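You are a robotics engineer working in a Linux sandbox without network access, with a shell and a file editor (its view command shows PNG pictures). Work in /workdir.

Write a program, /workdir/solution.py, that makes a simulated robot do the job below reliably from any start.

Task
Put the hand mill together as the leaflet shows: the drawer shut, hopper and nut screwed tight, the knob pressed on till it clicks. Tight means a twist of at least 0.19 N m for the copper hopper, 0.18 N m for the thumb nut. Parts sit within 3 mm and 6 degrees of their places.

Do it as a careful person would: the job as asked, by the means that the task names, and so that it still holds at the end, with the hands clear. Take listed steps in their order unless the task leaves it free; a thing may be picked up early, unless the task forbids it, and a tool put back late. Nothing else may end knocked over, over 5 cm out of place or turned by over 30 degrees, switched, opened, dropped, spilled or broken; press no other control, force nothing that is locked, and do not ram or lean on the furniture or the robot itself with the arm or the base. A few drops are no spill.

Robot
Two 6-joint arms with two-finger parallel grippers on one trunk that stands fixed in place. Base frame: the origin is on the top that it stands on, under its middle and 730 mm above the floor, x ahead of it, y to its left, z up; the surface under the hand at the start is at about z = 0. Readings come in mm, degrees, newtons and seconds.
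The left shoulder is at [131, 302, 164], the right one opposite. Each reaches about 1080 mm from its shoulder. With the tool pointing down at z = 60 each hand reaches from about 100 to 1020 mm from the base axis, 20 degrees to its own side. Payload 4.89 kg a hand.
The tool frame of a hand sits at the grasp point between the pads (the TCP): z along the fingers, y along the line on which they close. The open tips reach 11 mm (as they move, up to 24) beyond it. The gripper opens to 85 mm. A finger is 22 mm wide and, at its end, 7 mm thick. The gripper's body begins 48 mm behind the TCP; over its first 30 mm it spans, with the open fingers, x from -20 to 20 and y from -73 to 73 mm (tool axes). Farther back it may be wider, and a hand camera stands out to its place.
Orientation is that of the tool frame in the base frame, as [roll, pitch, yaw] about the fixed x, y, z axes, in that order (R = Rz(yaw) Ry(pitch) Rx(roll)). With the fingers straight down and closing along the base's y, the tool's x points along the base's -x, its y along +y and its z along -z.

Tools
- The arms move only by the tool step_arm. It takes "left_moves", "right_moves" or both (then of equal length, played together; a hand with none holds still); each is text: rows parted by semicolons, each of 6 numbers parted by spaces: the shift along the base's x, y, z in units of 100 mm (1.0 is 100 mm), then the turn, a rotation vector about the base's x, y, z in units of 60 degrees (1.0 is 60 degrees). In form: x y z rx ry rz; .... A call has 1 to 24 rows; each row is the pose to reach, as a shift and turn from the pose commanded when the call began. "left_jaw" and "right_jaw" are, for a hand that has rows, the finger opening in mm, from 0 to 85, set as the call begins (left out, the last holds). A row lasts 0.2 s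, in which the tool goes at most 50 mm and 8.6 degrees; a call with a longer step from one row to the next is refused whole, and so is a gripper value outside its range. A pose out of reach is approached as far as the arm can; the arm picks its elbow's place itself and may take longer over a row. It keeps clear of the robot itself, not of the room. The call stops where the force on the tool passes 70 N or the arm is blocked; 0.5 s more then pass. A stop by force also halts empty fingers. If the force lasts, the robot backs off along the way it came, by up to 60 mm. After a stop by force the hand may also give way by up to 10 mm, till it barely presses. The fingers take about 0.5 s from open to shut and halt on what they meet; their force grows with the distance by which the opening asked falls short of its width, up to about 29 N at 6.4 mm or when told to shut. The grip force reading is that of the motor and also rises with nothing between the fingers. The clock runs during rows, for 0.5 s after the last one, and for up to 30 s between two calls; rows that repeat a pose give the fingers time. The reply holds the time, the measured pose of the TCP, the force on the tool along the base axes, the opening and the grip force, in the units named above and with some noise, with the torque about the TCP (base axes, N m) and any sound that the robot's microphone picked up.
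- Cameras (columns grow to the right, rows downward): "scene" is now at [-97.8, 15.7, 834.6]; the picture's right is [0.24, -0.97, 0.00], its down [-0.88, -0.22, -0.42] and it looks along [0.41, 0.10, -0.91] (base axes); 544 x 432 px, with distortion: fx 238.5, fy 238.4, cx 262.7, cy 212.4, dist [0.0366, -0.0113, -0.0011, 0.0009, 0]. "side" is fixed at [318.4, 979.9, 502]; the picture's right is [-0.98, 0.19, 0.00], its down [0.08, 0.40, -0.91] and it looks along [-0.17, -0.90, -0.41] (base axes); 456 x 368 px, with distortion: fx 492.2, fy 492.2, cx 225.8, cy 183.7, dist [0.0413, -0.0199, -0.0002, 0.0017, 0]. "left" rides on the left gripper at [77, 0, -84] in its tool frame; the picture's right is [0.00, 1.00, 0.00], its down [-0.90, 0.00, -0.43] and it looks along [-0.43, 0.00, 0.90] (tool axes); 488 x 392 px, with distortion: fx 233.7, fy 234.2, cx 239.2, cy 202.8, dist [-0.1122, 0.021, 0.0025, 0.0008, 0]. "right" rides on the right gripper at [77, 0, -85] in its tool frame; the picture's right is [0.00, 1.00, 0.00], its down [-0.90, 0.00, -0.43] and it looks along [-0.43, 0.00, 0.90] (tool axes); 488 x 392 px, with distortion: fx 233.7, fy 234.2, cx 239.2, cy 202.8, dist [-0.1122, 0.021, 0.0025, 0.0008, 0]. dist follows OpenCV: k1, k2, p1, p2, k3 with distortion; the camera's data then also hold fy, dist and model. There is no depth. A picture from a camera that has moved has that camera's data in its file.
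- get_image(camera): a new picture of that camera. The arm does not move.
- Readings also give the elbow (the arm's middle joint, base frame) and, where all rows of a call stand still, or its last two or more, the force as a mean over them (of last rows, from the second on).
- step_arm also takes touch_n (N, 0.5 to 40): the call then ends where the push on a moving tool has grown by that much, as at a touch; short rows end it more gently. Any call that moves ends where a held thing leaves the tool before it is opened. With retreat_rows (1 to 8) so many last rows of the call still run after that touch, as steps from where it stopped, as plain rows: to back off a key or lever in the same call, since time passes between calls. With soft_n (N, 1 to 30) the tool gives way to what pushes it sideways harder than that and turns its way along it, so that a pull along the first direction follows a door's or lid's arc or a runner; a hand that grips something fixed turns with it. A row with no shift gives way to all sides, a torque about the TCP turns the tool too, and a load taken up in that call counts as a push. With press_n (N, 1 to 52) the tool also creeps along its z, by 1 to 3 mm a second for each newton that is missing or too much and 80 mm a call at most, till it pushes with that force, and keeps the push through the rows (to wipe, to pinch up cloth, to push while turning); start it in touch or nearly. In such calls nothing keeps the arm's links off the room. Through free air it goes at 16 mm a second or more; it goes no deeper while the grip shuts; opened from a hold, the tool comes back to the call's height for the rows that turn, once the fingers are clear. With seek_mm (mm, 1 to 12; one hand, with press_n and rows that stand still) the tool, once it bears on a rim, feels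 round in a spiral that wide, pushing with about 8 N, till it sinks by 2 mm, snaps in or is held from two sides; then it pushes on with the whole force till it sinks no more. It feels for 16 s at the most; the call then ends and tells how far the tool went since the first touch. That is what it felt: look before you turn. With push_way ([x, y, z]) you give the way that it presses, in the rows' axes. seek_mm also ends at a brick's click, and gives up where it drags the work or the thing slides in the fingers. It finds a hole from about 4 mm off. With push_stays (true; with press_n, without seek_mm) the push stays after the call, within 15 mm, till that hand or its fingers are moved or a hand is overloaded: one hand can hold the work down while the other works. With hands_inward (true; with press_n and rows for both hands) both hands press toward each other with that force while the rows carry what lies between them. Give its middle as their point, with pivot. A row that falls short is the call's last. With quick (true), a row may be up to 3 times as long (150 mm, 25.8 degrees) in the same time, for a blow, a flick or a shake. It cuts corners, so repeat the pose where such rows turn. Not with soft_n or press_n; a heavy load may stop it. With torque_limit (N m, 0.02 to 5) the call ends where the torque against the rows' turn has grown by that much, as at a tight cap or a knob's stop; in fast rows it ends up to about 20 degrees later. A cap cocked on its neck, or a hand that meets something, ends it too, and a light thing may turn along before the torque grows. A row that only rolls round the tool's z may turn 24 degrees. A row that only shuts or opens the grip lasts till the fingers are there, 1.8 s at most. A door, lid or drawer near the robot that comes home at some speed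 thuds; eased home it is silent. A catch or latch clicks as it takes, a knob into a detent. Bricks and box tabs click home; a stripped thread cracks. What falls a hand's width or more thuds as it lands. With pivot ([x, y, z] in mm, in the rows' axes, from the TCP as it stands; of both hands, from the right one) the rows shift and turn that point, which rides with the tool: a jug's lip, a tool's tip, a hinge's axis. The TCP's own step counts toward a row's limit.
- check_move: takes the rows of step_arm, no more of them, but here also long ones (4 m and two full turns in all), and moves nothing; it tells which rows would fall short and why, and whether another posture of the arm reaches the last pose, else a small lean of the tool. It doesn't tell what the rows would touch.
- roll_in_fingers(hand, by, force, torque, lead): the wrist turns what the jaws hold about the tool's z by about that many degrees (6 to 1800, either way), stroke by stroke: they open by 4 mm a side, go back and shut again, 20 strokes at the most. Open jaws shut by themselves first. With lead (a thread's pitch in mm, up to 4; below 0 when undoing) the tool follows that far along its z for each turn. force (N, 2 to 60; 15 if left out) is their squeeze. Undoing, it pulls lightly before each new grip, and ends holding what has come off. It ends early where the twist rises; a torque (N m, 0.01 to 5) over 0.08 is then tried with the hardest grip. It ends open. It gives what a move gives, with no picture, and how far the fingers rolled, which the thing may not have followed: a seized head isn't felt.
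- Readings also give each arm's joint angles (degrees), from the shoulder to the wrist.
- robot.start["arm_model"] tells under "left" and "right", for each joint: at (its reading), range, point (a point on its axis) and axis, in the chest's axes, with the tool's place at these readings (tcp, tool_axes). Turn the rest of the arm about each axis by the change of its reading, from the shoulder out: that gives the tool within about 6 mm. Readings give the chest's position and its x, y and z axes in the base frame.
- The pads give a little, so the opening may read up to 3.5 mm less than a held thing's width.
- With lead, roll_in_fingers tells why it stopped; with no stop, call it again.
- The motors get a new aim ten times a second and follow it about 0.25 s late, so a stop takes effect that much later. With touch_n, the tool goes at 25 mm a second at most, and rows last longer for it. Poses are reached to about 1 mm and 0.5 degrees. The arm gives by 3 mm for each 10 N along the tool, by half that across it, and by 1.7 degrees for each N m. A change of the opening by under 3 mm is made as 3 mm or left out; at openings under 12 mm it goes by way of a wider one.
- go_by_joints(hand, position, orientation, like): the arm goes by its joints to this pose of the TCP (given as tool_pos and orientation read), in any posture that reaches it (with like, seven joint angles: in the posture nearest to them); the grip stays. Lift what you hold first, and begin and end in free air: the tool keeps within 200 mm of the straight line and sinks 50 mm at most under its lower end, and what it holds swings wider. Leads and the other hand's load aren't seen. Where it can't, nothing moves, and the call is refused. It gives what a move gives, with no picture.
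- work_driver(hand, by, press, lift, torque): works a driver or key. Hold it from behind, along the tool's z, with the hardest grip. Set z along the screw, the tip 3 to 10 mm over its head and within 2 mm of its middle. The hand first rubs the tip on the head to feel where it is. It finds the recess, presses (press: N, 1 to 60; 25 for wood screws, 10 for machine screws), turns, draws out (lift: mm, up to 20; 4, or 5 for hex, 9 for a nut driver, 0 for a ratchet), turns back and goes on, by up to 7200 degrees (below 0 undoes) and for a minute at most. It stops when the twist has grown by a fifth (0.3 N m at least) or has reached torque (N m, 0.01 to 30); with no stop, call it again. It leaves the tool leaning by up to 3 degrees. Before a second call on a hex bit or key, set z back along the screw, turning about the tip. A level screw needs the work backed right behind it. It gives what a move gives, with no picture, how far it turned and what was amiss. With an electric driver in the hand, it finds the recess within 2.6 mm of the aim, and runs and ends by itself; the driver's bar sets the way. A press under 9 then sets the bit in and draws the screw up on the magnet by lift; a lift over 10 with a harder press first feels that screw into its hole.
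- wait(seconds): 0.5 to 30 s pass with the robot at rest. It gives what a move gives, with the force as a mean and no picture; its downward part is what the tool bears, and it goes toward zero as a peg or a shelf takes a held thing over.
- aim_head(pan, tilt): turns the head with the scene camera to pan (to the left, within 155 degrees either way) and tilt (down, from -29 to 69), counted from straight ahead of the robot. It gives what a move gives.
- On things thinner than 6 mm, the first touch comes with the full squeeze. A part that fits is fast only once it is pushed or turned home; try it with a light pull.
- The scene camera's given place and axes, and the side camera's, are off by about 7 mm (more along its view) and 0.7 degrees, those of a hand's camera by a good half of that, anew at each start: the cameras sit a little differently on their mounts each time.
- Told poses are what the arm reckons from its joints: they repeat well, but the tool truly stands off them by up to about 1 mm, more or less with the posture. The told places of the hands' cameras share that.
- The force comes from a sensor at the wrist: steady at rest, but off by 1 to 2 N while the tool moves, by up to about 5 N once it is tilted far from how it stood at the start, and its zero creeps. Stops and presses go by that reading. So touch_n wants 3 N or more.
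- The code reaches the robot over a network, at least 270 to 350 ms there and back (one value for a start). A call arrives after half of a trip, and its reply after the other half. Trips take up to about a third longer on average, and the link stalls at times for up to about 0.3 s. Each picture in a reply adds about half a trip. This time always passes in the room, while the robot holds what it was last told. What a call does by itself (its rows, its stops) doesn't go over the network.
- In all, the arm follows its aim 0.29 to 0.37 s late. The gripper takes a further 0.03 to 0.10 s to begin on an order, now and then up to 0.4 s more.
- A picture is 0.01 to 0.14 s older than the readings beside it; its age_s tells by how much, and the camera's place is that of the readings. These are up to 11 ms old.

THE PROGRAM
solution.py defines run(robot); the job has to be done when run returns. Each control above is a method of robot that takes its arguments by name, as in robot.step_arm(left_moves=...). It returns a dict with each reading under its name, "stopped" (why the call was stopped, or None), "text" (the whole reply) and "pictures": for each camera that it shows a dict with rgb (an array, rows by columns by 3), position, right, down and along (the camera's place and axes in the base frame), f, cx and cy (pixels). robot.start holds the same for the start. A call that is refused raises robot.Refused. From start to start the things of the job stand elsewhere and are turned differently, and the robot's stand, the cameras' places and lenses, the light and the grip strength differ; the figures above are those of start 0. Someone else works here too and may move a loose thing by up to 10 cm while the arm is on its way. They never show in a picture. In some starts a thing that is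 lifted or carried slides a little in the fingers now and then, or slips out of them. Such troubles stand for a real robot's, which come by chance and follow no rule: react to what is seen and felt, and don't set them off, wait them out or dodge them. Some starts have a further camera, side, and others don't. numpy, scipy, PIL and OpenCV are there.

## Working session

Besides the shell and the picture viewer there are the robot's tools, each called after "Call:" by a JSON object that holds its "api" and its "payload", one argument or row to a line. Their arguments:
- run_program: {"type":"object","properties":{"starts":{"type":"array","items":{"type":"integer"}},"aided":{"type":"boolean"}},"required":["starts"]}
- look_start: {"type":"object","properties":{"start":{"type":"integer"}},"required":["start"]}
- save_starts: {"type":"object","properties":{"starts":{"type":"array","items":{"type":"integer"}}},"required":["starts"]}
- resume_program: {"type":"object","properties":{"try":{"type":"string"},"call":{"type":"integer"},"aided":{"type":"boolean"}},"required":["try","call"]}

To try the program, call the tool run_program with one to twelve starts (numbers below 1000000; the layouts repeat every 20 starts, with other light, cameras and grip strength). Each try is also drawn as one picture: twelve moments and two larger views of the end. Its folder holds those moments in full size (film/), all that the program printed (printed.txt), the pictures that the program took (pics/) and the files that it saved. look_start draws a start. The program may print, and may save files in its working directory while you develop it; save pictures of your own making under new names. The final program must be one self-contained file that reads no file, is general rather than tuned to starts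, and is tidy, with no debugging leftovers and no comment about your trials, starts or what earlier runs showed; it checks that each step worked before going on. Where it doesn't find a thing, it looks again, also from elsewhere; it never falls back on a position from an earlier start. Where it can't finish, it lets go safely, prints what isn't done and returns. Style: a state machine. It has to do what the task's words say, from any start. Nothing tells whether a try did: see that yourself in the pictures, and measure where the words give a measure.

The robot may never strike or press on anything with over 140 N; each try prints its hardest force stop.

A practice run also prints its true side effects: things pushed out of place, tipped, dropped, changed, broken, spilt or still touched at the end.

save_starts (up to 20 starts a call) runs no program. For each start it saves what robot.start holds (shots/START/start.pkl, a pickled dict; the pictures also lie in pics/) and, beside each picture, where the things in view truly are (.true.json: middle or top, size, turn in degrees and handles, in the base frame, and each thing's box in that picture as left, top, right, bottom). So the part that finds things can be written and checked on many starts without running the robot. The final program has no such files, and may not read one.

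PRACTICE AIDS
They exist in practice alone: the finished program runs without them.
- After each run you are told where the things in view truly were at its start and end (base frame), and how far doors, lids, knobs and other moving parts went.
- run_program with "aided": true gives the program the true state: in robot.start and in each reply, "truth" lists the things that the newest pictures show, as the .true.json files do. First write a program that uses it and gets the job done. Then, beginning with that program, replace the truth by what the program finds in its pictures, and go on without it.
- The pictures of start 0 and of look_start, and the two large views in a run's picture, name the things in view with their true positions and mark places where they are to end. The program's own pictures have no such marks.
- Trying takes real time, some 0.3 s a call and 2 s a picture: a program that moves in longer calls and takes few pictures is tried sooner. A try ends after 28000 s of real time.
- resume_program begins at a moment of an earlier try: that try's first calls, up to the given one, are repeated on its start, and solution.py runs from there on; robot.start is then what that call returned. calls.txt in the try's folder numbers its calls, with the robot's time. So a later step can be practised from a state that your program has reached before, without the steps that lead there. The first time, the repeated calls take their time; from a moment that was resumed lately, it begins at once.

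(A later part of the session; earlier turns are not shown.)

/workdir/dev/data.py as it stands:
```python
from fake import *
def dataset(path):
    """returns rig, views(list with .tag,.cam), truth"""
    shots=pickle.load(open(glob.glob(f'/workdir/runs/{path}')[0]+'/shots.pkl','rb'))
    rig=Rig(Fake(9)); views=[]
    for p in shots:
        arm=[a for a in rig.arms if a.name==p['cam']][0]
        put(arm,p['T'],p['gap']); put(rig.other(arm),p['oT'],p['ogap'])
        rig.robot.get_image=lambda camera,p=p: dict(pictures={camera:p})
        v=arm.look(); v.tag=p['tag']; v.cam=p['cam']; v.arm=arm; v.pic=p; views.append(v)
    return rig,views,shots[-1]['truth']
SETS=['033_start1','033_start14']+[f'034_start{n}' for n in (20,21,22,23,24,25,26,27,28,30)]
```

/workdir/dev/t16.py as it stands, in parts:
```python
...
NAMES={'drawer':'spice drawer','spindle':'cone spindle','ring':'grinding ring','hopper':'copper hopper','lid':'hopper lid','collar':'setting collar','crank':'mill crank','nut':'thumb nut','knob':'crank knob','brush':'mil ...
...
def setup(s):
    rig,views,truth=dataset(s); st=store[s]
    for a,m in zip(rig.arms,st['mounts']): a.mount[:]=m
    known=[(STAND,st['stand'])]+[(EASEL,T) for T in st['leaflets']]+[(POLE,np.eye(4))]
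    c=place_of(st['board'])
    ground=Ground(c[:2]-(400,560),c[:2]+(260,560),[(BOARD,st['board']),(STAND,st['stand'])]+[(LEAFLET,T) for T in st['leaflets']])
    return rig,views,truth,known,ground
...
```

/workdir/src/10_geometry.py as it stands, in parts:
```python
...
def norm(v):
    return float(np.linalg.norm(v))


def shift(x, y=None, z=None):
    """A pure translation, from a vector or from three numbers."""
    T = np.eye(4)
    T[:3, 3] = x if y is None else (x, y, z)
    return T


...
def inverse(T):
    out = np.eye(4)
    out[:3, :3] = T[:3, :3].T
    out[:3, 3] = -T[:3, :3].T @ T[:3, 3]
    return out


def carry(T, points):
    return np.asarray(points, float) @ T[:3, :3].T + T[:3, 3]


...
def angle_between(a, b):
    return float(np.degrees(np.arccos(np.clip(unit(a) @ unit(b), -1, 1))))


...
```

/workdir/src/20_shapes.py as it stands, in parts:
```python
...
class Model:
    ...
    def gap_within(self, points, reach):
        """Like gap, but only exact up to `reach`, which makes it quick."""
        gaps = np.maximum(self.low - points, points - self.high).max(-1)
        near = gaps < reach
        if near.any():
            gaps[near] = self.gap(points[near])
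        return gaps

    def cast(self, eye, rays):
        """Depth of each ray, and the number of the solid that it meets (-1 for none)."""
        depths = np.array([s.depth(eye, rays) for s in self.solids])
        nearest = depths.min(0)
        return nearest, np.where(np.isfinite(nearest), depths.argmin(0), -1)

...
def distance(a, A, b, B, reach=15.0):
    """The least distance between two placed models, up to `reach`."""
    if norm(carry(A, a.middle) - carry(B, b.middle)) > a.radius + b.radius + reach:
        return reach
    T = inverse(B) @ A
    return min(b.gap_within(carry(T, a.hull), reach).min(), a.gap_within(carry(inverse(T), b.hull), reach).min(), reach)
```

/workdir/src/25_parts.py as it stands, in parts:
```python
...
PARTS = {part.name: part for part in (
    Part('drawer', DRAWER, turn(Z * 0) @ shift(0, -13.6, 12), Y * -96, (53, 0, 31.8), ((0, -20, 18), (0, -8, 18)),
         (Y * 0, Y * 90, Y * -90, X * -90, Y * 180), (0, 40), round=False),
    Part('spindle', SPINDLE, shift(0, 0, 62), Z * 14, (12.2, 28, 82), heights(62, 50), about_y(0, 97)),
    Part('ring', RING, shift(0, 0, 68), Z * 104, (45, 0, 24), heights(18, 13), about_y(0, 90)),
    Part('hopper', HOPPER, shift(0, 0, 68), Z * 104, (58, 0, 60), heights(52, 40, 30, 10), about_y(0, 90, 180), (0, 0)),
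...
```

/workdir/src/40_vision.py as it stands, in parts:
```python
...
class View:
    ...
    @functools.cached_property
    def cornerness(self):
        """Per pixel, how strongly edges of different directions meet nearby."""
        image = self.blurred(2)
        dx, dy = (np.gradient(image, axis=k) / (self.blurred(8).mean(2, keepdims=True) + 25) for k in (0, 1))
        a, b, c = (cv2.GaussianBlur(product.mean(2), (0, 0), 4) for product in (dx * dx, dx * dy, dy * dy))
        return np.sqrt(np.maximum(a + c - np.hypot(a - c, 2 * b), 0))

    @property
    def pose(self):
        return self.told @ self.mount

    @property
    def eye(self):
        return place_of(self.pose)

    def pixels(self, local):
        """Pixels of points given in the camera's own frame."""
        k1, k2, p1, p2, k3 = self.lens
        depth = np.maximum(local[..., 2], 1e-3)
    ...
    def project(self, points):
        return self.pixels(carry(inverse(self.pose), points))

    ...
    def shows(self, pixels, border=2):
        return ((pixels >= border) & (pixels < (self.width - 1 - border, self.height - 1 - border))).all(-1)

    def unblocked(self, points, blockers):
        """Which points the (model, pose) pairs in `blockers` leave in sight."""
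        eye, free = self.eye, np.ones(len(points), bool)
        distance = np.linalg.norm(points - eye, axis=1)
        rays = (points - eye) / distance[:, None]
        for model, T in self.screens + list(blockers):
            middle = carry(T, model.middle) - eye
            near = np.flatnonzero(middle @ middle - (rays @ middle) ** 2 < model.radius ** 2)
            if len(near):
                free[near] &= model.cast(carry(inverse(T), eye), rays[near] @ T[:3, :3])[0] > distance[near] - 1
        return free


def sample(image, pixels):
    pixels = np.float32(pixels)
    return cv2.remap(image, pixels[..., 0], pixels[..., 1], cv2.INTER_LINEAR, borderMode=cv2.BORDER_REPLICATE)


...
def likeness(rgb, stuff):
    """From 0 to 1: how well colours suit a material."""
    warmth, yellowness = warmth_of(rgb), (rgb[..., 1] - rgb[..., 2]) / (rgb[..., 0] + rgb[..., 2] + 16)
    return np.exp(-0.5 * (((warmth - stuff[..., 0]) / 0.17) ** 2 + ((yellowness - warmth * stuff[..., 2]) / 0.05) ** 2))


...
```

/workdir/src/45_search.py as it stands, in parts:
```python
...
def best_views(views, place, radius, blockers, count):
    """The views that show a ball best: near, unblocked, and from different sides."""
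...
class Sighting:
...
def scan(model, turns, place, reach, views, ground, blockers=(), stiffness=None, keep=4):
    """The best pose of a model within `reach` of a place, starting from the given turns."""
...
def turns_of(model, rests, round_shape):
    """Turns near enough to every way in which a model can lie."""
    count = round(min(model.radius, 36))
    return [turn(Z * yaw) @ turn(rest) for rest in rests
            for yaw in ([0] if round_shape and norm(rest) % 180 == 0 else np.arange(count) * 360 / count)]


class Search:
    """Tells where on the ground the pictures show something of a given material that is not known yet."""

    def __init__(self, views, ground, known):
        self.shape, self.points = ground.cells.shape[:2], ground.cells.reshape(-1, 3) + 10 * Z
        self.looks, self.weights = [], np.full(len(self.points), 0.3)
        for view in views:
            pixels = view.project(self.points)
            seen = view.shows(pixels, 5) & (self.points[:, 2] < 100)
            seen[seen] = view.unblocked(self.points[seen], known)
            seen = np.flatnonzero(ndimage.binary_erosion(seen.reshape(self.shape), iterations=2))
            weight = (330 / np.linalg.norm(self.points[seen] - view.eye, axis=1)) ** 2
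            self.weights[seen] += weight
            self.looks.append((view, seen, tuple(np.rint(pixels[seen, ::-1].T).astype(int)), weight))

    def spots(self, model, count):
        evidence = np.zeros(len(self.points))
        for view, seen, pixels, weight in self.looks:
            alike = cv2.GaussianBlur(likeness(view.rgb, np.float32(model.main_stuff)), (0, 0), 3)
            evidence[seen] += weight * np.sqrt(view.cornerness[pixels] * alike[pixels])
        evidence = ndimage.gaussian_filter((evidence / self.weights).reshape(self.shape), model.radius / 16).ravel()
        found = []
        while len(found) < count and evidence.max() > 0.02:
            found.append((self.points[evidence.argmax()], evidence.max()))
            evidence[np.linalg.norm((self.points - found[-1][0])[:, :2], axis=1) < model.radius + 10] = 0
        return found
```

View /workdir/pics/a.png

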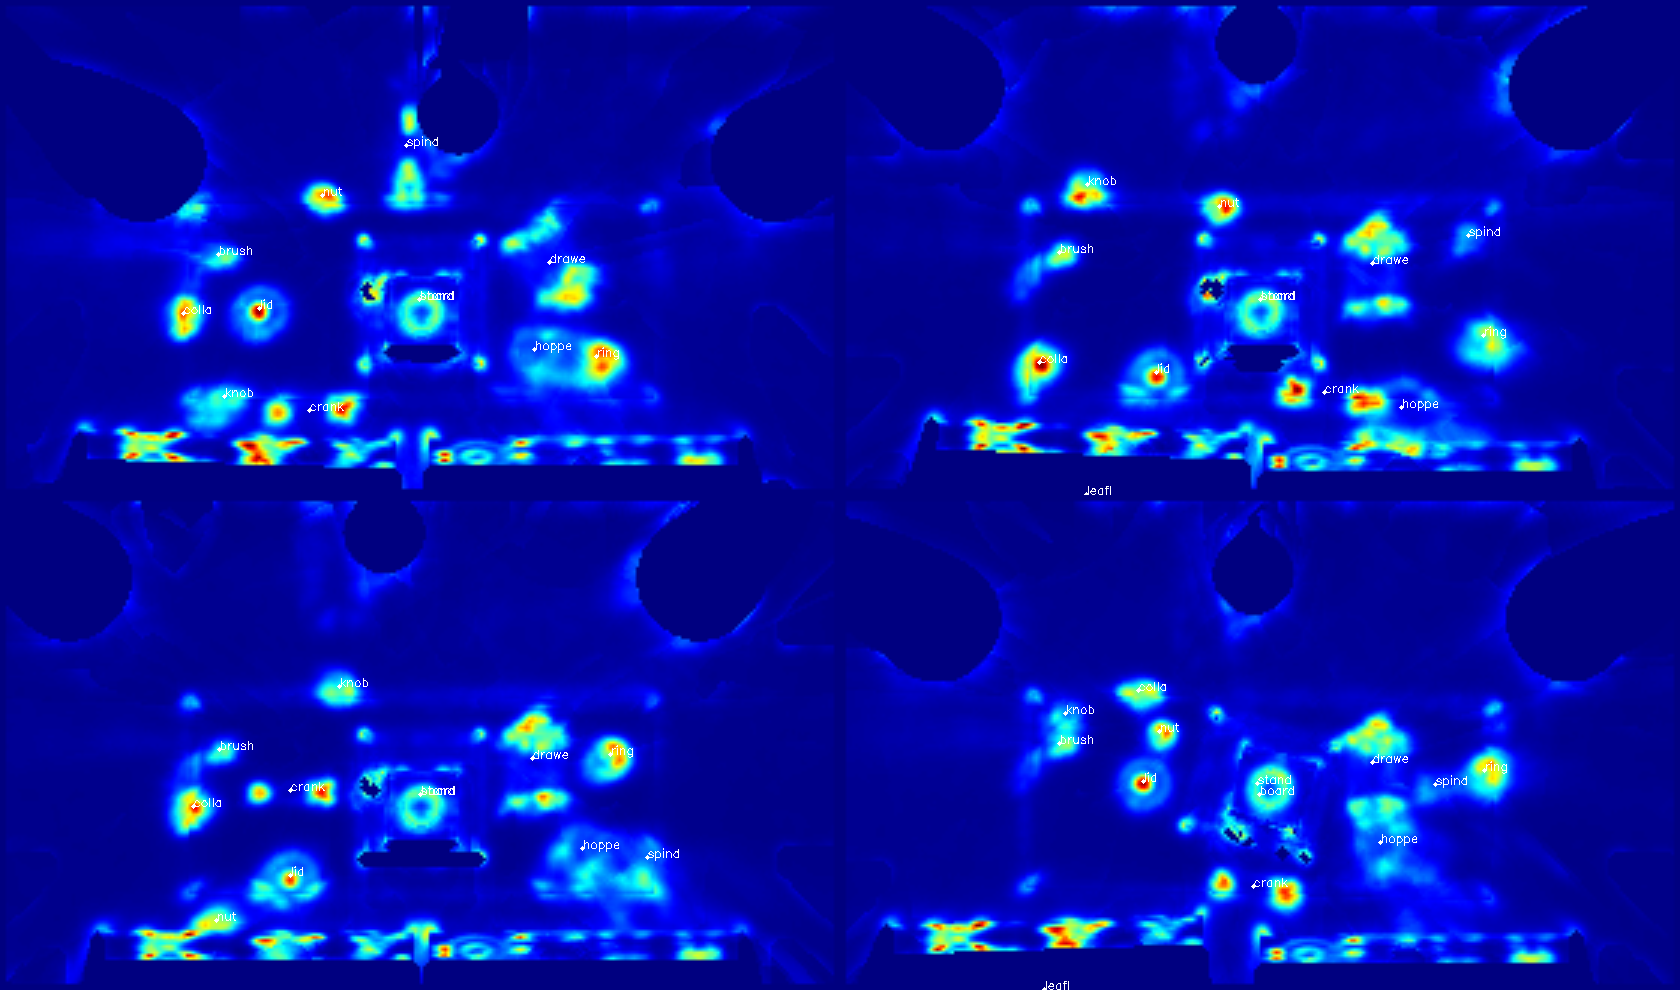

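```bash
cd /workdir && python3 - <<'EOF'
s=open('src/45_search.py').read()
old=s[s.index("class Search:"):]
new='''class Search:
    """Finds loose parts in a set of views."""

    def __init__(self, views, ground, known):
        self.views, self.ground, self.known = views, ground, []
        self.shape, self.points = ground.cells.shape[:2], ground.cells.reshape(-1, 3) + 10 * Z
        self.open = ndimage.maximum_filter(ground.cells[..., 2], 5).ravel() < 30
        self.pixels = [view.project(self.points) for view in views]
        self.seen = [view.shows(pixels, 5) for view, pixels in zip(views, self.pixels)]
        for placed in known:
            self.known.append(placed)
        for view, seen in zip(views, self.seen):
            seen[seen] = view.unblocked(self.points[seen], known)

    def add(self, model, T):
        self.known.append((model, T))
        self.open &= model.gap_within(carry(inverse(T), self.points), 10) > 8
        for view, seen in zip(self.views, self.seen):
            seen[seen] = in_sight(view.eye, self.points[seen], [(model, T)])

    def spots(self, model, count):
        """The places where most is seen that has the model's colour and is not known yet."""
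        evidence, weights = np.zeros(len(self.points)), np.full(len(self.points), 0.3)
        for view, pixels, seen in zip(self.views, self.pixels, self.seen):
            seen = ndimage.binary_erosion(seen.reshape(self.shape), iterations=2).ravel()
            weight = (330 / np.linalg.norm(self.points[seen] - view.eye, axis=1)) ** 2
            evidence[seen] += weight * view.signs(model.main_stuff)[tuple(np.int32(pixels[seen, ::-1].T + 0.5))]
            weights[seen] += weight
        evidence = (evidence / weights * self.open).reshape(self.shape)
        evidence, found = ndimage.gaussian_filter(evidence, 1.5).ravel() * self.open, []
        while len(found) < count and evidence.max() > 0.04:
            found.append(self.points[evidence.argmax()])
            evidence[np.linalg.norm((self.points - found[-1])[:, :2], axis=1) < model.radius + 10] = 0
        return found

    def at(self, part, place):
        """The best pose of a part that covers this place."""
        model = part.model
        views = best_views(self.views, place + Z * model.radius / 3, model.radius, self.known, 4)
        if not views:
            return Sighting(shift(place), 0.0)
        best = Sighting(shift(place), 0.0)
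        for rests in (part.rests[:1], part.rests[1:] + (Y * 40,) * part.round):
            turns = turns_of(model, rests, part.round)
            best = max(best, scan(model, turns, place, model.radius, views, self.ground, self.known),
                       key=lambda sighting: sighting.score)
        return best

    def find(self, parts):
        """The poses of those parts that can be made out, by name."""
        found = {}
        for count, least in ((2, 0.45), (3, 0.4), (5, 0.3)):
            tries = [(self.at(part, place), part) for part in parts if part.name not in found
                     for place in self.spots(part.model, count)]
            for sighting, part in sorted(tries, key=lambda pair: -pair[0].score):
                if (sighting.score > least and part.name not in found
                        and all(distance(part.model, sighting.pose, *placed) > -4 for placed in self.known)):
                    found[part.name] = sighting
                    self.add(part.model, sighting.pose)
        return found
'''
s=s.replace(old,new).replace('''        for placed in known:
            self.known.append(placed)
''','').replace("self.views, self.ground, self.known = views, ground, []","self.views, self.ground, self.known = views, ground, list(known)")
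open('src/45_search.py','w').write(s)
s=open('src/40_vision.py').read()
old=s[s.index("    def unblocked(self, points, blockers):"):s.index("def sample(")]
new='''    def unblocked(self, points, blockers):
        return in_sight(self.eye, points, self.screens + list(blockers))


def in_sight(eye, points, blockers):
    """Which points the (model, pose) pairs in `blockers` leave in sight."""
    free, lengths = np.ones(len(points), bool), np.linalg.norm(points - eye, axis=1)
    rays = (points - eye) / lengths[:, None]
    for model, T in blockers:
        middle = carry(T, model.middle) - eye
        near = np.flatnonzero(middle @ middle - (rays @ middle) ** 2 < model.radius ** 2)
        if len(near):
            free[near] &= model.cast(carry(inverse(T), eye), rays[near] @ T[:3, :3])[0] > lengths[near] - 1
    return free


'''
s=s.replace(old,new)
s=s.replace('''    @property
    def pose(self):
        return self.told @ self.mount
''','''    def signs(self, stuff):
        """Per pixel, how much speaks for a small thing of this material."""
        alike = cv2.erode(likeness(self.rgb, np.float32(stuff)), np.ones((3, 3)))
        return np.sqrt(self.cornerness * cv2.GaussianBlur(alike, (0, 0), 3))

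    @property
    def pose(self):
        return self.told @ self.mount
''')
open('src/40_vision.py','w').write(s)
EOF
cd dev && cat > t17.py <<'EOF'
from t16 import *
for s in sys.argv[1:] or SETS:
    rig,views,truth,known,ground=setup(s); t0=time.time()
    S=Search(views,ground,known)
    at=S.at; log=[]
    def spy(part,place):
        r=at(part,place); log.append((part.name,r)); return r
    S.at=spy
    F=S.find(list(PARTS.values())); row=[]
    for n,part in PARTS.items():
        t=truth[NAMES[n]]; c=np.array(t['centre'])
        wrong=max([r.score for m,r in log if m==n and norm(carry(r.pose,part.model.middle)-c)>12] or [0])
        if n in F:
            T=F[n].pose; d=norm(carry(T,part.model.middle)-c); tl=angle_between(T[:3,2],Z)
            bad=d>3.5 or min(abs(tl-t['tilt']),abs(180-tl-t['tilt']) if n in('ring','collar','hopper') else 99)>8
            row.append('%s %.2f/%.2f%s'%(n,F[n].score,wrong,' !!d%.0f tilt %.0f vs %d'%(d,tl,t['tilt']) if bad else ''))
        else: row.append('%s MISSING %.2f'%(n,max([r.score for m,r in log if m==n] or [0])))
    print(s[-2:],' | '.join(row),'t%.0f'%(time.time()-t0),flush=True)
EOF
export OMP_NUM_THREADS=1 OPENBLAS_NUM_THREADS=1; (python3 t17.py 033_start1 033_start14 034_start2{0,1,2,3} > o1 2>&1 &  python3 t17.py 034_start2{4,5,6,7,8} 034_start30 > o2 2>&1; wait; cat o1 o2)
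```

```text
Still running in the background as job /tmp/bash_jobs.1000/e346c4df967e (pid 4140).
```

```bash
cd /workdir; cat dev/o1 dev/o2; cat /tmp/bash_jobs.1000/e346c4df967e/stderr | tail -5; wc -l src/*.py dev/*.py
```

```text
t1 drawer 0.48/0.14 | spindle 0.44/0.32 | ring 0.59/0.20 | hopper 0.53/0.12 | lid 0.66/0.14 | collar 0.61/0.24 | crank 0.46/0.00 | nut 0.54/0.34 !!d5 tilt 168 vs 0 | knob 0.52/0.27 | brush MISSING 0.25 t91
14 drawer 0.54/0.00 | spindle 0.46/0.37 | ring 0.64/0.22 | hopper 0.56/0.09 | lid 0.62/0.20 | collar 0.63/0.26 | crank 0.53/0.00 | nut 0.56/0.35 | knob 0.60/0.27 | brush MISSING 0.19 t105
20 drawer 0.57/0.06 !!d4 tilt 1 vs 0 | spindle 0.43/0.35 | ring 0.64/0.25 | hopper 0.42/0.06 | lid 0.62/0.35 | collar 0.55/0.24 | crank 0.46/0.00 | nut 0.55/0.26 | knob 0.58/0.25 | brush 0.61/0.13 t118
21 drawer 0.57/0.10 | spindle 0.45/0.37 | ring 0.63/0.29 | hopper 0.61/0.14 | lid 0.62/0.16 | collar 0.62/0.25 | crank 0.57/0.00 | nut 0.62/0.32 !!d2 tilt 8 vs 0 | knob 0.57/0.30 | brush 0.68/0.25 t90
22 drawer 0.54/0.13 | spindle 0.35/0.37 !!d596 tilt 93 vs 97 | ring 0.51/0.26 | hopper 0.52/0.10 | lid 0.56/0.19 | collar 0.52/0.23 | crank 0.61/0.00 | nut 0.52/0.34 !!d3 tilt 12 vs 0 | knob 0.58/0.28 | brush 0.67/0.29 t89
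23 drawer 0.52/0.00 | spindle 0.53/0.32 | ring 0.54/0.23 | hopper 0.50/0.11 | lid 0.62/0.12 | collar 0.63/0.21 | crank 0.59/0.00 | nut 0.48/0.49 !!d2 tilt 16 vs 0 | knob 0.52/0.27 | brush 0.59/0.19 t94
24 drawer 0.57/0.12 | spindle 0.35/0.35 !!d283 tilt 6 vs 0 | ring 0.60/0.23 | hopper 0.67/0.12 | lid 0.67/0.14 | collar 0.72/0.24 | crank 0.67/0.67 !!d13 tilt 167 vs 0 | nut 0.62/0.45 !!d6 tilt 178 vs 0 | knob 0.51/0.29 | brush 0.74/0.20 t92
25 drawer 0.55/0.07 | spindle 0.38/0.38 !!d720 tilt 90 vs 97 | ring 0.57/0.19 | hopper 0.52/0.07 | lid 0.65/0.14 | collar 0.47/0.16 | crank 0.58/0.00 !!d2 tilt 8 vs 0 | nut 0.37/0.29 !!d0 tilt 165 vs 180 | knob 0.67/0.28 | brush 0.66/0.24 t110
26 drawer 0.54/0.10 | spindle 0.55/0.32 | ring 0.60/0.25 | hopper 0.47/0.12 | lid 0.62/0.15 | collar 0.59/0.43 | crank 0.56/0.00 | nut 0.52/0.39 !!d4 tilt 43 vs 178 | knob 0.58/0.26 | brush 0.57/0.23 t93
27 drawer 0.54/0.06 !!d4 tilt 2 vs 0 | spindle 0.54/0.28 | ring 0.57/0.25 | hopper 0.51/0.10 | lid 0.63/0.16 | collar 0.48/0.24 | crank 0.52/0.00 | nut 0.46/0.37 | knob 0.57/0.28 | brush 0.57/0.21 t88
28 drawer 0.54/0.00 | spindle MISSING 0.38 | ring 0.57/0.24 | hopper 0.57/0.07 | lid 0.67/0.15 | collar 0.49/0.19 | crank 0.57/0.00 | nut 0.41/0.36 | knob 0.61/0.28 | brush 0.70/0.10 t92
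30 drawer 0.53/0.05 | spindle 0.35/0.35 !!d513 tilt 3 vs 0 | ring 0.54/0.17 | hopper 0.47/0.07 | lid 0.60/0.13 | collar 0.55/0.21 | crank 0.60/0.00 | nut 0.37/0.39 !!d5 tilt 170 vs 0 | knob 0.63/0.27 | brush 0.69/0.20 t91
    95 src/10_geometry.py
     5 src/15_stuff.py
   200 src/20_shapes.py
    70 src/25_parts.py
   148 src/30_robot.py
   239 src/40_vision.py
   154 src/45_search.py
   213 src/50_motion.py
    91 src/60_grasps.py
    65 dev/aid.py
    41 dev/ba.py
    68 dev/base.py
     4 dev/build.py
     2 dev/const9.py
    12 dev/data.py
    35 dev/exp.py
    27 dev/fake.py
    14 dev/geo.py
    21 dev/load.py
    21 dev/mont.py
    33 dev/shapefit.py
    22 dev/t1.py
    11 dev/t10.py
    20 dev/t11.py
    10 dev/t12.py
     8 dev/t13.py
    28 dev/t14.py
    30 dev/t15.py
    21 dev/t16.py
    18 dev/t17.py
    17 dev/t1b.py
     4 dev/t2.py
    31 dev/t3.py
    31 dev/t4.py
    12 dev/t5.py
    15 dev/t6.py
    13 dev/t7.py
    10 dev/t8.py
    20 dev/t9.py
  1879 total
```

```bash
cd /workdir; cat src/10_geometry.py src/15_stuff.py src/20_shapes.py
```

```text
import contextlib
import copy
import functools
import itertools
from dataclasses import dataclass

import cv2
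import numpy as np
from scipy import ndimage
from scipy.spatial.transform import Rotation

# ======================================================================================
# Geometry. Lengths are in mm, angles in degrees, poses are 4 x 4 matrices.
# ======================================================================================

X, Y, Z = np.eye(3)


def unit(v):
    v = np.asarray(v, float)
    return v / np.maximum(np.linalg.norm(v, axis=-1, keepdims=True), 1e-12)


def norm(v):
    return float(np.linalg.norm(v))


def shift(x, y=None, z=None):
    """A pure translation, from a vector or from three numbers."""
    T = np.eye(4)
    T[:3, 3] = x if y is None else (x, y, z)
    return T


def turn(vector):
    """A pure rotation, from a rotation vector."""
    T = np.eye(4)
    T[:3, :3] = cv2.Rodrigues(np.radians(np.asarray(vector, float)))[0]
    return T


def turn_about(point, vector):
    return shift(point) @ turn(vector) @ shift(-np.asarray(point, float))


def turn_vector(T):
    return np.degrees(Rotation.from_matrix(T[:3, :3]).as_rotvec())


def frame(origin, z, x):
    """The pose with this z axis whose x axis lies nearest to x."""
    z = unit(z)
    y = np.cross(z, x)
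    y = unit(y if norm(y) > 1e-6 else np.cross(z, np.roll(z, 1) + 0.1))
    T = shift(origin)
    T[:3, :3] = np.column_stack([np.cross(y, z), y, z])
    return T


def inverse(T):
    out = np.eye(4)
    out[:3, :3] = T[:3, :3].T
    out[:3, 3] = -T[:3, :3].T @ T[:3, 3]
    return out


def carry(T, points):
    return np.asarray(points, float) @ T[:3, :3].T + T[:3, 3]


def place_of(T):
    return T[:3, 3].copy()


def heading(degrees):
    return np.array([np.cos(np.radians(degrees)), np.sin(np.radians(degrees)), 0.0])


def bearing(v):
    return float(np.degrees(np.arctan2(v[1], v[0])))


def angle_between(a, b):
    return float(np.degrees(np.arccos(np.clip(unit(a) @ unit(b), -1, 1))))


def wrapped(angle, period=360.0):
    return (angle + period / 2) % period - period / 2


def blend(A, B, share):
    """The pose that lies this share of the way from A to B."""
    T = turn(turn_vector(B @ inverse(A)) * share) @ A
    T[:3, 3] = A[:3, 3] + (B[:3, 3] - A[:3, 3]) * share
    return T
# Materials, as (warmth, lightness, hue). Warmth is (red - blue) / (red + blue); hue tells where green lies between them.
BRASS, COPPER, RED = (0.64, 0.5, 0.68), (0.57, 0.3, 0.32), (0.54, 0.3, 0.08)
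WALNUT, BEECH, BRISTLE = (0.42, 0.3, 0.37), (0.38, 0.5, 0.53), (0.2, 0.12, 0.4)
BLACK, CERAMIC, STEEL = (0.0, 0.08, 0.5), (0.03, 0.8, 0.5), (0.02, 0.45, 0.5)
PAPER, BLUE, BACKDROP = (0.02, 0.85, 0.5), (-0.08, 0.55, 0.3), (0.02, 0.5, 0.5)
# ======================================================================================
# Solids. Each gives its edges as seen from an eye, meets rays and tells distances.
# ======================================================================================

class Solid:
    """Base of the primitives: `at` is its pose in the model, `stuff` its material."""

    def __init__(self, stuff, at):
        self.stuff = stuff
        self.at = np.eye(4) if at is None else at
        self.back = inverse(self.at)

    def moved(self, T):
        other = copy.copy(self)
        Solid.__init__(other, self.stuff, T @ self.at)
        return other

    def edges(self, eye, spacing):
        """Points, tangents, outward directions and 'is an outline' of the edges facing the eye."""
        eye = carry(self.back, eye)
        points, tangents, first, second = self.creases(spacing)
        sight = unit(eye - points)
        a, b = (sight * first).sum(1), (sight * second).sum(1)
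        keep = np.maximum(a, b) > 0.02
        found = [(points[keep], tangents[keep], unit(first + second)[keep], np.minimum(a, b)[keep] < 0.02)]
        points, tangents, outward, outline = map(np.concatenate, zip(*found, *self.limbs(eye, spacing)))
        R = self.at[:3, :3]
        return carry(self.at, points), tangents @ R.T, outward @ R.T, outline

    def limbs(self, eye, spacing):
        return []

    def depth(self, eye, rays):
        """How far each ray goes before it meets the solid; infinite where it misses."""
        with np.errstate(divide='ignore', invalid='ignore'):
            return self.own_depth(carry(self.back, eye), rays @ self.at[:3, :3])

    def gap(self, points):
        """Distance of points from the surface, negative inside."""
        return self.own_gap(carry(self.back, points))


class Box(Solid):
    def __init__(self, stuff, xs, ys, zs, at=None):
        super().__init__(stuff, at)
        self.low, self.high = np.array([xs, ys, zs], float).T
        self.cache = {}

    def creases(self, spacing):
        if spacing not in self.cache:
            rows, ends, axes = [], (self.low, self.high), np.eye(3)
            for k, i, j in itertools.product(range(3), (0, 1), (0, 1)):
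                a, b = (k + 1) % 3, (k + 2) % 3
                length = self.high[k] - self.low[k]
                n = max(1, round(length / spacing))
                start = axes[a] * ends[i][a] + axes[b] * ends[j][b] + axes[k] * self.low[k]
                points = start + np.outer((np.arange(n) + 0.5) / n * length, axes[k])
                rows.append([points] + [np.tile(v, (n, 1)) for v in
                                        (axes[k], axes[a] * (2 * i - 1), axes[b] * (2 * j - 1))])
            self.cache[spacing] = [np.concatenate(column) for column in zip(*rows)]
        return self.cache[spacing]

    def own_depth(self, eye, rays):
        a, b = (self.low - eye) / rays, (self.high - eye) / rays
        enter, leave = np.minimum(a, b).max(1), np.maximum(a, b).min(1)
        return np.where((enter <= leave) & (enter > 0), enter, np.inf)

    def own_gap(self, points):
        out = np.maximum(self.low - points, points - self.high)
        return np.linalg.norm(np.maximum(out, 0), axis=-1) + np.minimum(out.max(-1), 0)


class Lathe(Solid):
    """A solid of revolution about z. Its closed profile of (r, z) runs anticlockwise."""

    def __init__(self, stuff, profile, at=None):
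        super().__init__(stuff, at)
        self.a = np.array(profile, float)
        self.d = np.roll(self.a, -1, 0) - self.a
        self.normal = unit(self.d[:, ::-1] * (1, -1))
        self.real = (self.a[:, 0] > 0) | (self.d[:, 0] != 0)
        self.cache = {}

    def creases(self, spacing):
        if spacing not in self.cache:
            rows = []
            for (r, z), after, before in zip(self.a, self.normal, np.roll(self.normal, 1, 0)):
                if r > 0:
                    n = max(8, round(2 * np.pi * r / spacing))
                    phi = (np.arange(n) + 0.5) * 2 * np.pi / n
                    out = np.column_stack([np.cos(phi), np.sin(phi), np.zeros(n)])
                    rows.append([out * r + Z * z, np.cross(Z, out),
                                 out * before[0] + Z * before[1], out * after[0] + Z * after[1]])
            self.cache[spacing] = [np.concatenate(column) for column in zip(*rows)]
        return self.cache[spacing]

    def limbs(self, eye, spacing):
        reach, phi, found = np.hypot(eye[0], eye[1]) + 1e-9, bearing(eye), []
        for (r, z), (dr, dz), (nr, nz) in zip(self.a, self.d, self.normal):
            cosine = (r * nr - (eye[2] - z) * nz) / (reach * nr) if nr > 0.01 else 1
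            if abs(cosine) < 1:
                n = max(1, round(np.hypot(dr, dz) / spacing))
                s = (np.arange(n)[:, None] + 0.5) / n
                for side in (-1, 1):
                    out = heading(phi + side * np.degrees(np.arccos(cosine)))
                    found.append((out * (r + s * dr) + Z * (z + s * dz), np.tile(unit(out * dr + Z * dz), (n, 1)),
                                  np.tile(out * nr + Z * nz, (n, 1)), np.ones(n, bool)))
        return found

    def own_depth(self, eye, rays):
        (r, z), (dr, dz) = self.a[self.real].T, self.d[self.real].T
        flat, up = dz == 0, rays[:, 2:]
        aa, ab, bb = (rays[:, :2] ** 2).sum(1)[:, None], rays[:, :2] @ eye[:2, None], eye[:2] @ eye[:2]
        t = (z[flat] - eye[2]) / up
        s = (np.sqrt(aa * t * t + 2 * ab * t + bb) - r[flat]) / dr[flat]
        hits = [np.where((s >= 0) & (s <= 1) & (t > 0), t, np.inf)]
        r, z, dr, dz = r[~flat], z[~flat], dr[~flat], dz[~flat]
        c, m = r + dr / dz * (eye[2] - z), dr / dz * up
        A, B = aa - m * m, ab - c * m
        root = np.sqrt(B * B - A * (bb - c * c))
        for t in ((-B - root) / A, (-B + root) / A):
            s = (eye[2] + t * up - z) / dz
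            hits.append(np.where((s >= 0) & (s <= 1) & (t > 0), t, np.inf))
        return np.hstack(hits).min(1)

    def own_gap(self, points):
        a, d = self.a[self.real], self.d[self.real]
        r, z = np.hypot(points[..., :1], points[..., 1:2]) - a[:, 0], points[..., 2:] - a[:, 1]
        s = np.clip((r * d[:, 0] + z * d[:, 1]) / (d ** 2).sum(1), 0, 1)
        distance = np.hypot(r - s * d[:, 0], z - s * d[:, 1]).min(-1)
        crossed = ((z < 0) != (z < d[:, 1])) & ((r * d[:, 1] - z * d[:, 0]) * d[:, 1] < 0)
        return np.where(crossed.sum(-1) % 2 == 1, -distance, distance)


def rod(stuff, radius, z0, z1, at=None):
    return Lathe(stuff, [(0, z0), (radius, z0), (radius, z1), (0, z1)], at)


def tube(stuff, inner, outer, z0, z1, at=None):
    return Lathe(stuff, [(inner, z0), (outer, z0), (outer, z1), (inner, z1)], at)


class Model:
    """A rigid thing made of solids."""

    def __init__(self, *solids):
        self.solids = solids
        self.stuffs = np.array([s.stuff for s in solids] + [BACKDROP])
        creases = [carry(s.at, s.creases(3)[0]) for s in solids]
        self.main_stuff = max(zip(map(len, creases), (s.stuff for s in solids)))[1]
        self.hull = np.concatenate(creases)
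        self.low, self.high = self.hull.min(0), self.hull.max(0)
        self.middle = (self.low + self.high) / 2
        self.radius = np.linalg.norm(self.hull - self.middle, axis=1).max()

    def gap_within(self, points, reach):
        """Like gap, but only exact up to `reach`, which makes it quick."""
        gaps = np.maximum(self.low - points, points - self.high).max(-1)
        near = gaps < reach
        if near.any():
            gaps[near] = self.gap(points[near])
        return gaps

    def cast(self, eye, rays):
        """Depth of each ray, and the number of the solid that it meets (-1 for none)."""
        depths = np.array([s.depth(eye, rays) for s in self.solids])
        nearest = depths.min(0)
        return nearest, np.where(np.isfinite(nearest), depths.argmin(0), -1)

    def gap(self, points):
        return np.min([s.gap(points) for s in self.solids], axis=0)

    def contour(self, eye, spacing):
        """Visible edge points with tangents, outward directions, weights and both sides' stuffs."""
        points, tangents, outward, outline = map(np.concatenate, zip(*(s.edges(eye, spacing) for s in self.solids)))
        sight = points - eye
        distance = np.linalg.norm(sight, axis=1)
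        across = unit(np.cross(sight, tangents))
        across *= np.where((across * outward).sum(1) < 0, -1, 1)[:, None]
        (inner, own), (outer, behind) = (self.cast(eye, unit(sight + side * 0.25 * across)) for side in (-1, 1))
        seen = (own >= 0) & (inner > distance - np.where(outline, 15, 3.5)) & (outer > distance - 1.5)
        step = outer > inner + 2.5
        inside, outside = self.stuffs[own], self.stuffs[behind]
        unlike = (inside != outside).any(1)
        kept = seen & np.where(outline, step | unlike, ~step & (unlike | (self.gap(points + 0.3 * outward) > 0.1)))
        weight = np.where(unlike, 1.0, np.where(outline, 0.5, 0.2))
        return [a[kept] for a in (points, tangents, across, weight, inside, outside)]


def joined(*placed):
    """One model from (model, pose) pairs."""
    return Model(*(solid.moved(T) for model, T in placed for solid in model.solids))


def distance(a, A, b, B, reach=15.0):
    """The least distance between two placed models, up to `reach`."""
    if norm(carry(A, a.middle) - carry(B, b.middle)) > a.radius + b.radius + reach:
        return reach
    T = inverse(B) @ A
    return min(b.gap_within(carry(T, a.hull), reach).min(), a.gap_within(carry(inverse(T), b.hull), reach).min(), reach)
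```

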